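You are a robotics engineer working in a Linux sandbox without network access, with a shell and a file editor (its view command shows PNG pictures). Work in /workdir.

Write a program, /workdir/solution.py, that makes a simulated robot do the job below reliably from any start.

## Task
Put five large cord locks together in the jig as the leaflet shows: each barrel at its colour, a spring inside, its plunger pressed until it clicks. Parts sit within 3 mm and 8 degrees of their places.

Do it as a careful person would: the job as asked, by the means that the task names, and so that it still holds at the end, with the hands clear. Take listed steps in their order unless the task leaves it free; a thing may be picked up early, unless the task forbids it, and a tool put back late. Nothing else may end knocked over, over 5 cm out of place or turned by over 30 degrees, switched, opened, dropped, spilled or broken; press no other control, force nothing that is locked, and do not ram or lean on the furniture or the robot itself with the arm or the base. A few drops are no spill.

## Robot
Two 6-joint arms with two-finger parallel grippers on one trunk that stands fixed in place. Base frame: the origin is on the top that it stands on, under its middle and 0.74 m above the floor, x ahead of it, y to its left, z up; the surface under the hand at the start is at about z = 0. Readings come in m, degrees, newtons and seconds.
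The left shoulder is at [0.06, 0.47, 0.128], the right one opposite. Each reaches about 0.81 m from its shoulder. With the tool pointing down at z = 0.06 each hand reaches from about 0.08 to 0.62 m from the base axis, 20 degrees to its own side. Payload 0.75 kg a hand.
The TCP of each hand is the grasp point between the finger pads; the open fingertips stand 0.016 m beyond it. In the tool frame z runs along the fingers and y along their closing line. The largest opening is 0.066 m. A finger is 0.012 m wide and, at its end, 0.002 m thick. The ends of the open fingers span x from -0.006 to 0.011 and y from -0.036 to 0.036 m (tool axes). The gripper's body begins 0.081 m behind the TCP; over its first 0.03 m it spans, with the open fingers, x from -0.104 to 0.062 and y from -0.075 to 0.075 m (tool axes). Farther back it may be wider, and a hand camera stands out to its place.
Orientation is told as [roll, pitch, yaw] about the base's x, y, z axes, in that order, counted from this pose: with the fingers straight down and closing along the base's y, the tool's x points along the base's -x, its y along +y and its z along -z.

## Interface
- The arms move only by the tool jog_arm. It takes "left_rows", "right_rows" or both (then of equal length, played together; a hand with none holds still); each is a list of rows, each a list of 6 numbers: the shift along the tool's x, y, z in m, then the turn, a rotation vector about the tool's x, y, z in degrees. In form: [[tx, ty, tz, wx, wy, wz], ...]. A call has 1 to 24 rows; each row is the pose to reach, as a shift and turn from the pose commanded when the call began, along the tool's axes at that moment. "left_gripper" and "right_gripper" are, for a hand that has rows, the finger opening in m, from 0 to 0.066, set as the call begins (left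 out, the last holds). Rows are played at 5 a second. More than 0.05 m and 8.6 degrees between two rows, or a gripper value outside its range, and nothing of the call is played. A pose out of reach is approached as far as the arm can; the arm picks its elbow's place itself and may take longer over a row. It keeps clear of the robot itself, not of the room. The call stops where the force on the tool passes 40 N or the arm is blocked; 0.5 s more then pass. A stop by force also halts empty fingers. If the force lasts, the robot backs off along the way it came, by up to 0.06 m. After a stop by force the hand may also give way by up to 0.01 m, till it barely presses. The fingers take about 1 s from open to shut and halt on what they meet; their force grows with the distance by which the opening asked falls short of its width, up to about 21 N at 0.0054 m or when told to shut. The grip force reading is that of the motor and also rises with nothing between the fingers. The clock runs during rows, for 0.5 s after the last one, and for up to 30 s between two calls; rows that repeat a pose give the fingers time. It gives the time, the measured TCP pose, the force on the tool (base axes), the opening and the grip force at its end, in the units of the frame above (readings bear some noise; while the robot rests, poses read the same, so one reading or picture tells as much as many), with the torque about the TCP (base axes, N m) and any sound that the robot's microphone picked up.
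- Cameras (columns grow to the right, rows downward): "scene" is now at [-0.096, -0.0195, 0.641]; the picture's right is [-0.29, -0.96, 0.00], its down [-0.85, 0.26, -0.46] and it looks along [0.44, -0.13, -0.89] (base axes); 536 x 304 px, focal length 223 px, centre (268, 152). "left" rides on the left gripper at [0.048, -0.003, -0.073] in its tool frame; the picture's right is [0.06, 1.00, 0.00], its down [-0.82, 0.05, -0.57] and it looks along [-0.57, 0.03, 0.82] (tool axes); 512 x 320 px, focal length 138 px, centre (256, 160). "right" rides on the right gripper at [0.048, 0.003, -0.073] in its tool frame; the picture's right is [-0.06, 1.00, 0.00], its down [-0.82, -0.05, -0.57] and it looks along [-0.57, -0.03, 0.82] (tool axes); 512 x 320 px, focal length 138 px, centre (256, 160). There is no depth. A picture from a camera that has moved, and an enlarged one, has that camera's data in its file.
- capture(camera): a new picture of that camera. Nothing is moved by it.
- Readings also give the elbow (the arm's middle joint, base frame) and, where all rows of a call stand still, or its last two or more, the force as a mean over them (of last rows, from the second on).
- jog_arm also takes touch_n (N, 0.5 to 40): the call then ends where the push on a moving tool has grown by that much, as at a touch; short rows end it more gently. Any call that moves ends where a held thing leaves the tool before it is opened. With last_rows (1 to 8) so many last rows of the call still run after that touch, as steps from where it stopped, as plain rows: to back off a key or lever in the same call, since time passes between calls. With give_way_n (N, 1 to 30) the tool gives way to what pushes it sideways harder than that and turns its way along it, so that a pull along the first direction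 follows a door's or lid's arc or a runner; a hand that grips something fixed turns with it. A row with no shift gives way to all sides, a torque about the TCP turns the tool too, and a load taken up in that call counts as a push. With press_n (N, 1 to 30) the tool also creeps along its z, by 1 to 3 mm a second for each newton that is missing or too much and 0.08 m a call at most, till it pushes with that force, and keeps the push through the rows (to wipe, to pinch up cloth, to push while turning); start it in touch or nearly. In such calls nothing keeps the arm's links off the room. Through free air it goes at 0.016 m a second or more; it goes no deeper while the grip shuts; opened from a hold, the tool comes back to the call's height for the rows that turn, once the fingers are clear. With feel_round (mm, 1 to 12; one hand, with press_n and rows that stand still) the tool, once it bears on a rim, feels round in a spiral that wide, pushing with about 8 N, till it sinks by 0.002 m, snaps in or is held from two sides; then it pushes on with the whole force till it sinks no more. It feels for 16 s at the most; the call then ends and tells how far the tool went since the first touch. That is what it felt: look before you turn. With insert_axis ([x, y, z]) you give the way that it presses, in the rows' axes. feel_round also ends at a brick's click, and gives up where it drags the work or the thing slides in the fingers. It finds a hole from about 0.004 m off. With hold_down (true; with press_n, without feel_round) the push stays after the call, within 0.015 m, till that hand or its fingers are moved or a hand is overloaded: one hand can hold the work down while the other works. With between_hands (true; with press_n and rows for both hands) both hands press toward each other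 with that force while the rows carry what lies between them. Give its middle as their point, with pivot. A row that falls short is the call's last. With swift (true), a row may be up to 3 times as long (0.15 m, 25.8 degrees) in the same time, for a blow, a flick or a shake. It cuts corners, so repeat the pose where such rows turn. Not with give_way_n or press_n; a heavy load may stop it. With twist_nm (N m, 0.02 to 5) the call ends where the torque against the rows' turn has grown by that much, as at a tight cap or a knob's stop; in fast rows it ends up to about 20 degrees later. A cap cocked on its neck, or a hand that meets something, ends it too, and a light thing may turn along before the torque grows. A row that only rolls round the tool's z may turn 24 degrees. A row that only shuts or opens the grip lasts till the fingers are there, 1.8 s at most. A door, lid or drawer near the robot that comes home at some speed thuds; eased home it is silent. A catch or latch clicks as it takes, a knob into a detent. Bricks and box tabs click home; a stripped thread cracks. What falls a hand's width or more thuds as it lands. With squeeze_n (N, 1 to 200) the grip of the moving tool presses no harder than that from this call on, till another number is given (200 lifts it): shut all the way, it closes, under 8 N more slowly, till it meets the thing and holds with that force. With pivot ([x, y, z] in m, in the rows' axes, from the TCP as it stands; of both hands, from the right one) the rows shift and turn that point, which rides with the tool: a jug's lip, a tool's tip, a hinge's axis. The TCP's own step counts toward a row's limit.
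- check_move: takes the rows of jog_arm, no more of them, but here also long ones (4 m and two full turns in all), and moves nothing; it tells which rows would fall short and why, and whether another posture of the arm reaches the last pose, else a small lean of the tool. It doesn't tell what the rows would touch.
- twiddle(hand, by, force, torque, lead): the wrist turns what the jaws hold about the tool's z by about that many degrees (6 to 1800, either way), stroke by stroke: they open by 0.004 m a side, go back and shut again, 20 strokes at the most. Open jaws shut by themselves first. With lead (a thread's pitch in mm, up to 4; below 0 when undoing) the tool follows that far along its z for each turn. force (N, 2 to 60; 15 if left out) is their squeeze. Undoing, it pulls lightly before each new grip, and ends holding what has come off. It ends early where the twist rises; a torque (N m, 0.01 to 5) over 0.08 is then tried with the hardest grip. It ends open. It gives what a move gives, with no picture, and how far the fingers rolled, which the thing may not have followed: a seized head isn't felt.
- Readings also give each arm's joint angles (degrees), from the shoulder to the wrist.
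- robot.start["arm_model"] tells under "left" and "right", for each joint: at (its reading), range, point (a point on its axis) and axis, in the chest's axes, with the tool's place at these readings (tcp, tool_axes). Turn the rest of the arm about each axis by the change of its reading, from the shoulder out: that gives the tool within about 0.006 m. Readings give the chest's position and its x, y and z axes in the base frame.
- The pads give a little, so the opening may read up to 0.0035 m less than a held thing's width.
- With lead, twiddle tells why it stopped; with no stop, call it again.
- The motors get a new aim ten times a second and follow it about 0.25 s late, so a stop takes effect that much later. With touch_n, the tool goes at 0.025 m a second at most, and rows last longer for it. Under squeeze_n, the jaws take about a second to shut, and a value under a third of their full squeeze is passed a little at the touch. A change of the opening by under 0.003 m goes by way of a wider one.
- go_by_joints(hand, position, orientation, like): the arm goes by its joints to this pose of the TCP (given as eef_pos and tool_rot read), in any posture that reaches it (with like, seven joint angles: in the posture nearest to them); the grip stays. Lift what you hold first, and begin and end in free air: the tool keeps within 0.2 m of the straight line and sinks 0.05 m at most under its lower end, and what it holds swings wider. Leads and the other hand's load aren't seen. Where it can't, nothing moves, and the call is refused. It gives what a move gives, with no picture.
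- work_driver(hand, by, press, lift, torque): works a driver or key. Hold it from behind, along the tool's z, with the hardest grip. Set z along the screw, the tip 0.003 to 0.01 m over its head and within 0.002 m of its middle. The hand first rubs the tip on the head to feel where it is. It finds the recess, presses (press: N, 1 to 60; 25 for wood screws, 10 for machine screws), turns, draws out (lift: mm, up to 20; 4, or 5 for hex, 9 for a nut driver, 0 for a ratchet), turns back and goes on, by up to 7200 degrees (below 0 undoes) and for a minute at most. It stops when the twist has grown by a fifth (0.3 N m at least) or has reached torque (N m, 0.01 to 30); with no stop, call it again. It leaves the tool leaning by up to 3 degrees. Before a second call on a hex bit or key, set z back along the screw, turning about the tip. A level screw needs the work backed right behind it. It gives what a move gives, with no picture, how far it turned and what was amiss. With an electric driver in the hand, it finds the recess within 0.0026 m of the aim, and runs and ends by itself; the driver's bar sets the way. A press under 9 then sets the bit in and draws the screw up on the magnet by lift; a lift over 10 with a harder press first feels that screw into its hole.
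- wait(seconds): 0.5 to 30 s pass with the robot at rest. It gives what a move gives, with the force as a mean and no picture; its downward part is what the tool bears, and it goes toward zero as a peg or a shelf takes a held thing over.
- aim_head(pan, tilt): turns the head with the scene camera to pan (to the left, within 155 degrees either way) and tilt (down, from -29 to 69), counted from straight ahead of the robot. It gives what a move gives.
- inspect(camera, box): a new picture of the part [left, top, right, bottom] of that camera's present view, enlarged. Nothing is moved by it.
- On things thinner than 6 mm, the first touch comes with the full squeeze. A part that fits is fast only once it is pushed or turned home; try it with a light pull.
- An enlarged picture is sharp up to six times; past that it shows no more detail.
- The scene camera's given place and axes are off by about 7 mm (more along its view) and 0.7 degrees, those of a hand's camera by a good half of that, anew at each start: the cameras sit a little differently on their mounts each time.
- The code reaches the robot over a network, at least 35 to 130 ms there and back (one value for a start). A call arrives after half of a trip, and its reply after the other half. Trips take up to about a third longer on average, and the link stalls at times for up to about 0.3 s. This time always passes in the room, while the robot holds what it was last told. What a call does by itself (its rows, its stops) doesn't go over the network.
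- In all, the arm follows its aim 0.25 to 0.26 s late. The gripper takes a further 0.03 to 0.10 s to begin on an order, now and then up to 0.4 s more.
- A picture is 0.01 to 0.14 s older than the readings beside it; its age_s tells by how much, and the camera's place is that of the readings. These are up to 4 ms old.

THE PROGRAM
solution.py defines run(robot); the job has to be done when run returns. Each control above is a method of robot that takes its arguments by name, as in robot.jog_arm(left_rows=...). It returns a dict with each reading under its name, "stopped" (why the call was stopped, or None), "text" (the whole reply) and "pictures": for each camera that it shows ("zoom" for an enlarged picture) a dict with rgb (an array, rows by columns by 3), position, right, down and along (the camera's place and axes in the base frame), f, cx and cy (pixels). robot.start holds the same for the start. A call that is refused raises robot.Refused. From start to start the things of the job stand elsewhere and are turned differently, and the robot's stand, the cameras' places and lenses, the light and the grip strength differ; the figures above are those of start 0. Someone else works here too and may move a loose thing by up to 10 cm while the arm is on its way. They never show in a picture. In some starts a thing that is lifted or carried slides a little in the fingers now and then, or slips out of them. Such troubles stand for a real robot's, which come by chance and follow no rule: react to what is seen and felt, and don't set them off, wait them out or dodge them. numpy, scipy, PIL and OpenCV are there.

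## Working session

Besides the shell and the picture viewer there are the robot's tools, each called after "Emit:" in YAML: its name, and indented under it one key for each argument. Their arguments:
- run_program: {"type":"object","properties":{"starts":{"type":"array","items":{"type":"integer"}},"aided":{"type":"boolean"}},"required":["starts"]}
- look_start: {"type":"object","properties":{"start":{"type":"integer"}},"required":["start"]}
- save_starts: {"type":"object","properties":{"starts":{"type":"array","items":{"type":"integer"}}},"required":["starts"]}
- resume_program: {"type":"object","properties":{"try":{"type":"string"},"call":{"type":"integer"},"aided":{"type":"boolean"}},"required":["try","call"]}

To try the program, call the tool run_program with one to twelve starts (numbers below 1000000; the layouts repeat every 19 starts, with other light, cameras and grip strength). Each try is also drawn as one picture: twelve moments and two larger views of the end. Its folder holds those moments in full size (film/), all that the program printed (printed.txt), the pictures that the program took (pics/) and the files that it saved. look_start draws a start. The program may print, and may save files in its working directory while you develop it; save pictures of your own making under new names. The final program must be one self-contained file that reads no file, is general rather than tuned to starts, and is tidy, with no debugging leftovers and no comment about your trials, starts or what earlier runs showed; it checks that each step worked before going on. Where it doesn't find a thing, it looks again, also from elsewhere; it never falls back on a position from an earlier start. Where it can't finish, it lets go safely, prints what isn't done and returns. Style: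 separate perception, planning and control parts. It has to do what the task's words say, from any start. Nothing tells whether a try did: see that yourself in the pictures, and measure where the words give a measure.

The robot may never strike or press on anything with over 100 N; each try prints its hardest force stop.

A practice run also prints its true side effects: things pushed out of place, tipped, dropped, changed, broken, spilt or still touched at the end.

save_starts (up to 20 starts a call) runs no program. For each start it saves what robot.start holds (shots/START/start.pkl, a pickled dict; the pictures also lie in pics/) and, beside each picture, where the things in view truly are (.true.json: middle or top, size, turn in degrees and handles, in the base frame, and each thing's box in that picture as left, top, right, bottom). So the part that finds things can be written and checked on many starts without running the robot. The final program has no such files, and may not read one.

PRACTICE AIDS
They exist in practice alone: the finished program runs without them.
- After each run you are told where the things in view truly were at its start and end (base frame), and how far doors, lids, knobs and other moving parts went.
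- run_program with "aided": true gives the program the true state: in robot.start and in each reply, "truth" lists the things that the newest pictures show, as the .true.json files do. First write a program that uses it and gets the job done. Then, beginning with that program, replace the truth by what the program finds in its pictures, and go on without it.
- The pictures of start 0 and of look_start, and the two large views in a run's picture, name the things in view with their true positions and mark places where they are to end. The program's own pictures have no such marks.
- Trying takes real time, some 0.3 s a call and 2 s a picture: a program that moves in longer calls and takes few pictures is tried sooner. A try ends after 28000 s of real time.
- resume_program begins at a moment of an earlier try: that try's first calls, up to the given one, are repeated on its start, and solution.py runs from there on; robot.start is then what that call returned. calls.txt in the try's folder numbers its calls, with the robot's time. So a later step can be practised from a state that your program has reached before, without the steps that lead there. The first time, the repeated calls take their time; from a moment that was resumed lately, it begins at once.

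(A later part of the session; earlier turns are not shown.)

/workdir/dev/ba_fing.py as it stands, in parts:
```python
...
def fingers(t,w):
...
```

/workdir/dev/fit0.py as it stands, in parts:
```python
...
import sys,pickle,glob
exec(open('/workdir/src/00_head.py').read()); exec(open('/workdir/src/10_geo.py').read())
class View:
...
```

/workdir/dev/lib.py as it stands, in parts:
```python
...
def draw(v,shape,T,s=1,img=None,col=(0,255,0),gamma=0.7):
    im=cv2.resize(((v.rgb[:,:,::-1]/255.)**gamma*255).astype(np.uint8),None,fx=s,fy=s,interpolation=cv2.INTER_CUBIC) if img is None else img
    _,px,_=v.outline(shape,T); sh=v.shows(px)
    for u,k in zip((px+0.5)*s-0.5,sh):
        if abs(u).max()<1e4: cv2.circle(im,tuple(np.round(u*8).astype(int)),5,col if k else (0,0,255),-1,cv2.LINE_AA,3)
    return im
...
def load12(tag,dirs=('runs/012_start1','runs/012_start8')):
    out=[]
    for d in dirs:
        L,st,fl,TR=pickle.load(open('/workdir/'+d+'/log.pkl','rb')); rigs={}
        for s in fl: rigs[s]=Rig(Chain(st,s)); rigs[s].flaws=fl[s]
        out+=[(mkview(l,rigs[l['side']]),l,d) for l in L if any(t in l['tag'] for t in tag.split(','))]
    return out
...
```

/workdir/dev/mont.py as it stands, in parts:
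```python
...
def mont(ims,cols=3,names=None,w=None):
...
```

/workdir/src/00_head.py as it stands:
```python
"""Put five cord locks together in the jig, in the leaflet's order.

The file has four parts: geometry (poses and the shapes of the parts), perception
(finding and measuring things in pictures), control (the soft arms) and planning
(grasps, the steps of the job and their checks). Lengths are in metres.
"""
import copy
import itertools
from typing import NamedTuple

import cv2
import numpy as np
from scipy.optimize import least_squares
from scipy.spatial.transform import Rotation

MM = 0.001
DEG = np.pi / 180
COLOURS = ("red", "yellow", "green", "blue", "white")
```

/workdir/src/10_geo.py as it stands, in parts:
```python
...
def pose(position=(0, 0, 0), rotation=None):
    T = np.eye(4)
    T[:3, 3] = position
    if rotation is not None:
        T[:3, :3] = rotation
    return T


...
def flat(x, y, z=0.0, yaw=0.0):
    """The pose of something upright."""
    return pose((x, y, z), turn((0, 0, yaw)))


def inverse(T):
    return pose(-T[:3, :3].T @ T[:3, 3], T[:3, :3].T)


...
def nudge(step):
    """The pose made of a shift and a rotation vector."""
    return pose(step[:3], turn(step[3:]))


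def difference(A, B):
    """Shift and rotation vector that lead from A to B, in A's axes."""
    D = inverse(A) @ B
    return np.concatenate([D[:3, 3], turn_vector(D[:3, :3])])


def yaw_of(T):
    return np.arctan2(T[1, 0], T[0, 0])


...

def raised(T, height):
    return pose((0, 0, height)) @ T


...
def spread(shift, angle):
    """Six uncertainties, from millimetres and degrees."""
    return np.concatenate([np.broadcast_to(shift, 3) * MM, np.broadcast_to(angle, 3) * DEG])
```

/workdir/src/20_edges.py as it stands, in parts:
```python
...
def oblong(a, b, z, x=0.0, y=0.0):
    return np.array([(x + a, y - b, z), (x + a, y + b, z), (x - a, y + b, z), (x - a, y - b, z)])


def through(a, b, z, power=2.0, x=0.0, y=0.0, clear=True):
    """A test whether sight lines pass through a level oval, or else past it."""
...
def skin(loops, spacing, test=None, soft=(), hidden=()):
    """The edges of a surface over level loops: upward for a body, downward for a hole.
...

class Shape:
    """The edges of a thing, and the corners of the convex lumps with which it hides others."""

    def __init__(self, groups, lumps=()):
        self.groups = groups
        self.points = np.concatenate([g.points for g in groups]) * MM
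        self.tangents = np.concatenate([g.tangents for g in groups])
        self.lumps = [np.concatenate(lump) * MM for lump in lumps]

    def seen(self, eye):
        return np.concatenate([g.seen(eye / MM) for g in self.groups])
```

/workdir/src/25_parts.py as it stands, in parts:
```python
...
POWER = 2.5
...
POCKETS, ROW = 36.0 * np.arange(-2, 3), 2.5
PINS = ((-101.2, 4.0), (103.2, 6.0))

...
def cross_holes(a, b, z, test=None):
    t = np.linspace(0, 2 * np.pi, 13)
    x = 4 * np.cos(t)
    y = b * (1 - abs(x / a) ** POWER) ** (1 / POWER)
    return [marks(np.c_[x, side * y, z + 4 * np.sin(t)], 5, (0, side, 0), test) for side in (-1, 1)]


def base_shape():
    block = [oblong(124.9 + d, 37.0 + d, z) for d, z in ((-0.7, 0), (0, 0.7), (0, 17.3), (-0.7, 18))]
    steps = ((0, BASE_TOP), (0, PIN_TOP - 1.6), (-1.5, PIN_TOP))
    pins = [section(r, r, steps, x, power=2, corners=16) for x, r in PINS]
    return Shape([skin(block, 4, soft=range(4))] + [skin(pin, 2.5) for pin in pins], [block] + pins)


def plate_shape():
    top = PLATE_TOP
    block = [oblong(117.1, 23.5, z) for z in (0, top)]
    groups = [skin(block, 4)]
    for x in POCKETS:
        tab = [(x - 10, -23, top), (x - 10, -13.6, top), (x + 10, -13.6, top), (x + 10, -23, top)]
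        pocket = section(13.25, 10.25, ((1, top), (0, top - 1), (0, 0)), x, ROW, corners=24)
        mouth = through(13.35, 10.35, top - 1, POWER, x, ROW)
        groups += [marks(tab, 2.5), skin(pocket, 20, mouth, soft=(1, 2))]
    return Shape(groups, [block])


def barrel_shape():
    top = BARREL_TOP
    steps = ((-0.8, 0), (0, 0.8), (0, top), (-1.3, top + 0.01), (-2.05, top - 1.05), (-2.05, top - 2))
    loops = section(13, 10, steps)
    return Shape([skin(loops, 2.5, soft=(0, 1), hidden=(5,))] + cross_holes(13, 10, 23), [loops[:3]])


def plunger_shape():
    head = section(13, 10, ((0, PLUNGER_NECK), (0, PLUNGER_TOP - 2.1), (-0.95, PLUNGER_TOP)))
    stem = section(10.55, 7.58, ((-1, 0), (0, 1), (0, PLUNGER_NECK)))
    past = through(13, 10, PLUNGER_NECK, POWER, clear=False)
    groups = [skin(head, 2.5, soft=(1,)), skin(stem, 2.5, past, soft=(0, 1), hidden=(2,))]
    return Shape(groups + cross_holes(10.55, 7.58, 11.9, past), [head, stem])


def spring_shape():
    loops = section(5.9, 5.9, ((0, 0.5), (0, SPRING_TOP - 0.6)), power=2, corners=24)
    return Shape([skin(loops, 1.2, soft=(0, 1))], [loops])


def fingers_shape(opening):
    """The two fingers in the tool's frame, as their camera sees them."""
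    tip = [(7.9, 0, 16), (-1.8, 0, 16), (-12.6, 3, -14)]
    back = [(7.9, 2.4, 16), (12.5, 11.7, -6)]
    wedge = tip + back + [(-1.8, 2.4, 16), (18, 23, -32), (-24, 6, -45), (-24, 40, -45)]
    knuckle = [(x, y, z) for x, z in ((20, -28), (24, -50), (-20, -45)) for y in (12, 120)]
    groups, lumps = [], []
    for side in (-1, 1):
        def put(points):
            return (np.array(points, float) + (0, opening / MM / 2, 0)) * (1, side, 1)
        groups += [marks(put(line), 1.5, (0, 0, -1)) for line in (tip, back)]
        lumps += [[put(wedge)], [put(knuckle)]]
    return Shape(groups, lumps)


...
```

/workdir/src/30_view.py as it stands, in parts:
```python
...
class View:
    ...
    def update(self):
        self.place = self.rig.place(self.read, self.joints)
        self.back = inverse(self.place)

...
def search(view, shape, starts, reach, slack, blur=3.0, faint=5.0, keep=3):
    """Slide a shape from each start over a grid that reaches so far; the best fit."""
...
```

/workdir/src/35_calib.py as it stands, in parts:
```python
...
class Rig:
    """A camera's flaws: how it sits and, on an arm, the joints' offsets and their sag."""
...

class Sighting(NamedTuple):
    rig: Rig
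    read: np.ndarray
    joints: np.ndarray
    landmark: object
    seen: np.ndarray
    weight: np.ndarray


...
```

View /workdir/dev/m.png

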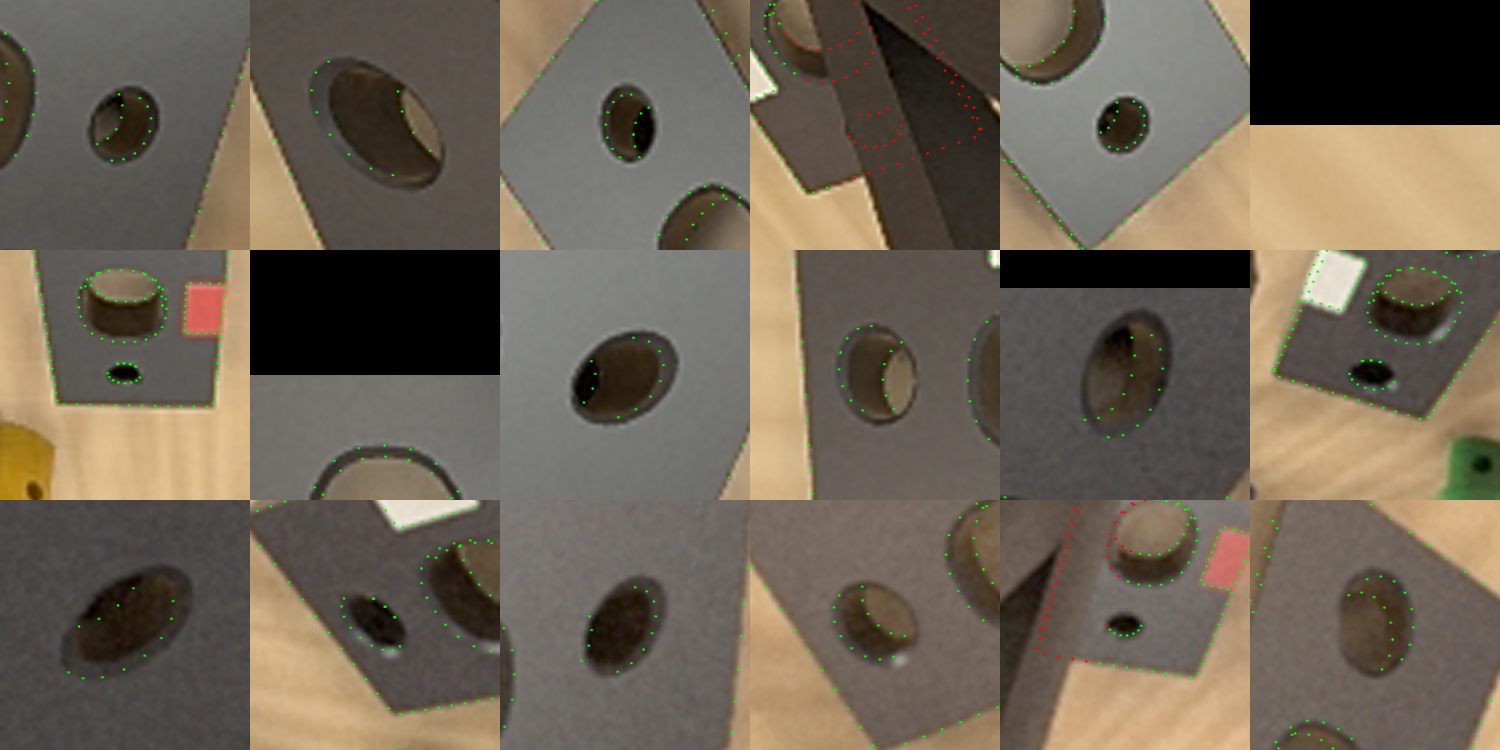

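```bash
cd /workdir; python3 - <<'E'
import re
def sub(f,a,b):
    s=open(f).read(); assert s.count(a)==1,(f,a,s.count(a)); open(f,'w').write(s.replace(a,b))
sub('src/00_head.py','from scipy.optimize import least_squares\n','')
s=open('src/20_edges.py').read()
s=s[:s.index('class Shape:')]+'''class Shape:
    """The edges of a thing, and the corners of the convex lumps with which it hides others."""

    def __init__(self, name, groups, lumps, power=2.0):
        self.name, self.groups = name, groups
        self.points = np.concatenate([g.points for g in groups]) * MM
        self.tangents = np.concatenate([g.tangents for g in groups])
        self.lumps = [np.concatenate(lump) * MM for lump in lumps]
        self.corners = np.concatenate(self.lumps)
        self.size = np.ptp(self.corners, axis=0)
        self.baffles = []
        for low, high in ((lump.min(0), lump.max(0)) for lump in self.lumps):
            half, middle = (high - low)[:2] / 2 - 0.2 * MM, (high + low)[:2] / 2
            self.baffles += [through(*half, z, power, *middle, clear=False)
                             for z in np.linspace(low[2], high[2], 4)[1:]]

    def seen(self, eye):
        return np.concatenate([g.seen(eye / MM) for g in self.groups])


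class Assembly:
    """Shapes that stand together, each at its offset, and hide one another."""

    def __init__(self, name, members):
        self.name, self.members = name, members
        self.points = np.concatenate([shape.points + offset for shape, offset in members])
        self.tangents = np.concatenate([shape.tangents for shape, _ in members])
        self.lumps = [lump + offset for shape, offset in members for lump in shape.lumps]
        self.corners = np.concatenate(self.lumps)
        self.owners = np.repeat(range(len(members)), [len(shape.points) for shape, _ in members])

    def seen(self, eye):
        seen = np.concatenate([shape.seen(eye - offset) for shape, offset in self.members])
        for index, (shape, offset) in enumerate(self.members):
            for passes in shape.baffles:
                others = seen & (self.owners != index)
                seen[others] = passes(self.points[others] - offset, eye - offset)
        return seen


'''
open('src/20_edges.py','w').write(s)
f='src/25_parts.py'
sub(f,"PINS = ((-101.2, 4.0), (103.2, 6.0))","PINS = ((-101.1, 4.0), (103.1, 6.0))")
sub(f,"    return Shape([skin(block, 4, soft=range(4))] + [skin(pin, 2.5) for pin in pins], [block] + pins)",
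"    groups = [skin(block, 4, soft=range(4))] + [skin(pin, 2.5) for pin in pins]\n    return Shape(\"base\", groups, [block] + pins, power=30)")
sub(f,"oblong(117.1, 23.5, z)","oblong(116.9, 23.4, z)")
sub(f,"    return Shape(groups, [block])","    return Shape(\"nest plate\", groups, [block], power=30)")
sub(f,"    return Shape([skin(loops, 2.5, soft=(0, 1), hidden=(5,))] + cross_holes(13, 10, 23), [loops[:3]])",
"    groups = [skin(loops, 2.5, soft=(0, 1), hidden=(5,))] + cross_holes(13, 10, 23)\n    return Shape(\"barrel\", groups, [loops[:3]], POWER)")
sub(f,"Shape(groups + cross_holes(10.55, 7.58, 11.9, past), [head, stem])","Shape(\"plunger\", groups + cross_holes(10.55, 7.58, 11.9, past), [head, stem], POWER)")
sub(f,"Shape([skin(loops, 1.2, soft=(0, 1))], [loops])","Shape(\"spring\", [skin(loops, 1.2, soft=(0, 1))], [loops])")
sub(f,"    return Shape(groups, lumps)","    return Shape(\"fingers\", groups, lumps)")
sub('src/10_geo.py','''def raised(T, height):''','''def between(A, B, share):
    return A @ nudge(share * difference(A, B))


def raised(T, height):''')
s=open('src/35_calib.py').read()
s=s[:s.index('class Sighting')].rstrip()+'''

    def seat(self, mount, seen, covariance):
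        """Take in where the camera has seen its own fingers."""
        J = np.array([difference(np.eye(4), mount @ nudge(d) @ inverse(mount))
                      for d in 1e-5 * np.eye(6)]) / 1e-5
        trust = J @ np.linalg.inv(covariance + np.diag(spread(0.2, 0.2) ** 2)) @ J.T
        pull = self.trust[:6, :6] @ self.expected[:6] + trust @ difference(mount, inverse(seen))
        self.trust[:6, :6] += trust
        self.expected[:6] = self.flaws[:6] = np.linalg.solve(self.trust[:6, :6], pull)


class Sighting:
    """How a camera saw something that stands on the table at an x, y and yaw."""

    def __init__(self, view, landmark, found, values):
        self.rig, self.read, self.joints = view.rig, view.read, view.joints
        self.landmark, self.seen = landmark, view.back @ found.pose
        covariance = 2 * found.covariance + np.diag(spread(0.3, 0.15) ** 2)
        self.weight = np.linalg.inv(np.linalg.cholesky(covariance))
        changed = [self.misfit(values + d) for d in 1e-5 * np.eye(len(values))]
        self.slopes = (np.array(changed) - self.misfit(values)) / 1e-5

    def misfit(self, values):
        place = self.rig.place(self.read, self.joints, values[3:])
        return self.weight @ difference(place @ self.seen, flat(values[0], values[1], 0, values[2]))


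class Calibration:
    """Finds the flaws that make all sightings agree on things standing on the table."""

    def __init__(self, rigs):
        self.rigs, self.sightings, self.landmarks = rigs, [], {}

    def add(self, view, landmark, found):
        """Learn from a fit, and give its pose as it then stands."""
        seen = np.r_[found.pose[:2, 3], yaw_of(found.pose)]
        self.landmarks.setdefault(landmark, seen)
        self.sightings.append(Sighting(view, landmark, found, np.r_[seen, view.rig.flaws]))
        self.solve()
        view.update()
        return view.place @ self.sightings[-1].seen

    def solve(self, rounds=5):
        blocks = {**{rig: rig.flaws for rig in self.rigs}, **self.landmarks}
        ends = np.cumsum([len(block) for block in blocks.values()])
        slots = {key: np.arange(end - len(blocks[key]), end) for key, end in zip(blocks, ends)}
        for _ in range(rounds):
            H, pull = np.eye(ends[-1]), np.zeros(ends[-1])
            for rig in self.rigs:
                H[np.ix_(slots[rig], slots[rig])] += rig.trust
                pull[slots[rig]] += rig.trust @ (rig.expected - rig.flaws)
            for s in self.sightings:
                slot = np.r_[slots[s.landmark], slots[s.rig]]
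                misfit = s.misfit(np.r_[blocks[s.landmark], s.rig.flaws])
                belief = 1 / np.sqrt(1 + misfit @ misfit / 9)
                H[np.ix_(slot, slot)] += belief * s.slopes @ s.slopes.T
                pull[slot] -= belief * s.slopes @ misfit
            step = np.linalg.solve(H, pull)
            for key, block in blocks.items():
                block += step[slots[key]]


'''
open('src/35_calib.py','w').write(s)
E
cat > dev/t1.py <<'E'
exec(open('/workdir/dev/lib.py').read())
ims=[]
for v,l,d in load12('fingers'):
    rig=Rig(v.rig.chain); old=v.rig; v.rig=rig; v.update(); tool=l['read']@inverse(l['mount'])
    S=fingers_shape(l['width']); f=search(v,S,[tool],(8*MM,8*MM,12*MM),spread((4,4,6),0.6),3,8)
    rig.seat(l['mount'],v.back@f.pose,f.covariance)
    print(d[-6:],l['side'],round(l['width'],4),round(f.quality,2),rig.flaws[:6]/spread(1,1),old.flaws[:6]/spread(1,1),np.sqrt(np.diag(f.covariance))/spread(1,1))
    ims.append(draw(v,S,f.pose,0.75))
cv2.imwrite('dev/m.png',mont(ims,4))
E
python3 dev/t1.py
```

```text
start1 left 0.066 0.97 [-0.58  4.71  0.13 -0.05  0.04 -0.49] [ 0.9   3.84 -0.78  0.15 -0.43 -0.26] [0.05 0.1  0.16 0.27 0.29 0.15]
start1 left 0.0451 0.97 [-0.58  4.78 -0.23 -0.05  0.05 -0.5 ] [ 0.9   3.84 -0.78  0.15 -0.43 -0.26] [0.08 0.08 0.23 0.27 0.31 0.19]
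start1 left 0.025 0.94 [-0.48  4.81 -0.33 -0.03  0.01 -0.49] [ 0.9   3.84 -0.78  0.15 -0.43 -0.26] [0.14 0.07 0.41 0.28 0.33 0.27]
start1 left 0.008 0.96 [-0.26  5.1  -1.48  0.01 -0.12 -0.41] [ 0.9   3.84 -0.78  0.15 -0.43 -0.26] [0.55 0.08 1.46 0.3  0.35 0.45]
start1 right 0.066 0.98 [ 2.84 -0.79  8.94 -0.23  0.19 -0.28] [ 2.46  1.19  7.33 -0.12  0.38  0.08] [0.05 0.1  0.14 0.25 0.26 0.14]
start1 right 0.0451 0.98 [ 2.93 -0.69  8.63 -0.19  0.13 -0.25] [ 2.46  1.19  7.33 -0.12  0.38  0.08] [0.07 0.08 0.19 0.25 0.28 0.17]
start1 right 0.025 0.94 [ 2.99 -0.62  8.49 -0.16  0.08 -0.18] [ 2.46  1.19  7.33 -0.12  0.38  0.08] [0.12 0.07 0.34 0.26 0.32 0.26]
start1 right 0.008 0.94 [ 3.06 -0.06  6.4  -0.1   0.07 -0.12] [ 2.46  1.19  7.33 -0.12  0.38  0.08] [0.47 0.1  1.23 0.29 0.33 0.44]
start8 left 0.0659 0.97 [-1.24  0.09  0.73 -0.26  0.12  0.38] [-0.24  0.85  0.24 -0.25  0.09  0.1 ] [0.05 0.1  0.16 0.27 0.28 0.16]
start8 left 0.0451 0.96 [-1.24  0.22  0.31 -0.21  0.13  0.36] [-0.24  0.85  0.24 -0.25  0.09  0.1 ] [0.08 0.08 0.22 0.27 0.31 0.2 ]
start8 left 0.025 0.96 [-1.26  0.26  0.46 -0.14  0.15  0.33] [-0.24  0.85  0.24 -0.25  0.09  0.1 ] [0.14 0.07 0.38 0.28 0.33 0.29]
start8 left 0.008 0.96 [-1.22  0.48 -0.42 -0.1   0.12  0.32] [-0.24  0.85  0.24 -0.25  0.09  0.1 ] [0.54 0.09 1.36 0.3  0.35 0.46]
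start8 right 0.0659 0.96 [ 0.85 -3.56 -5.65 -0.03 -0.24  0.04] [-0.48 -2.8  -7.33 -0.1   0.04 -0.11] [0.07 0.11 0.18 0.29 0.32 0.2 ]
start8 right 0.0451 0.92 [ 0.64 -3.55 -6.18 -0.06 -0.13  0.07] [-0.48 -2.8  -7.33 -0.1   0.04 -0.11] [0.1  0.1  0.25 0.31 0.35 0.26]
start8 right 0.025 0.89 [ 0.64 -3.42 -6.01  0.05 -0.13  0.04] [-0.48 -2.8  -7.33 -0.1   0.04 -0.11] [0.18 0.09 0.45 0.31 0.37 0.37]
start8 right 0.008 0.77 [ 0.41 -3.76 -5.08 -0.03 -0.01 -0.08] [-0.48 -2.8  -7.33 -0.1   0.04 -0.11] [0.74 0.09 1.62 0.3  0.39 0.51]
```

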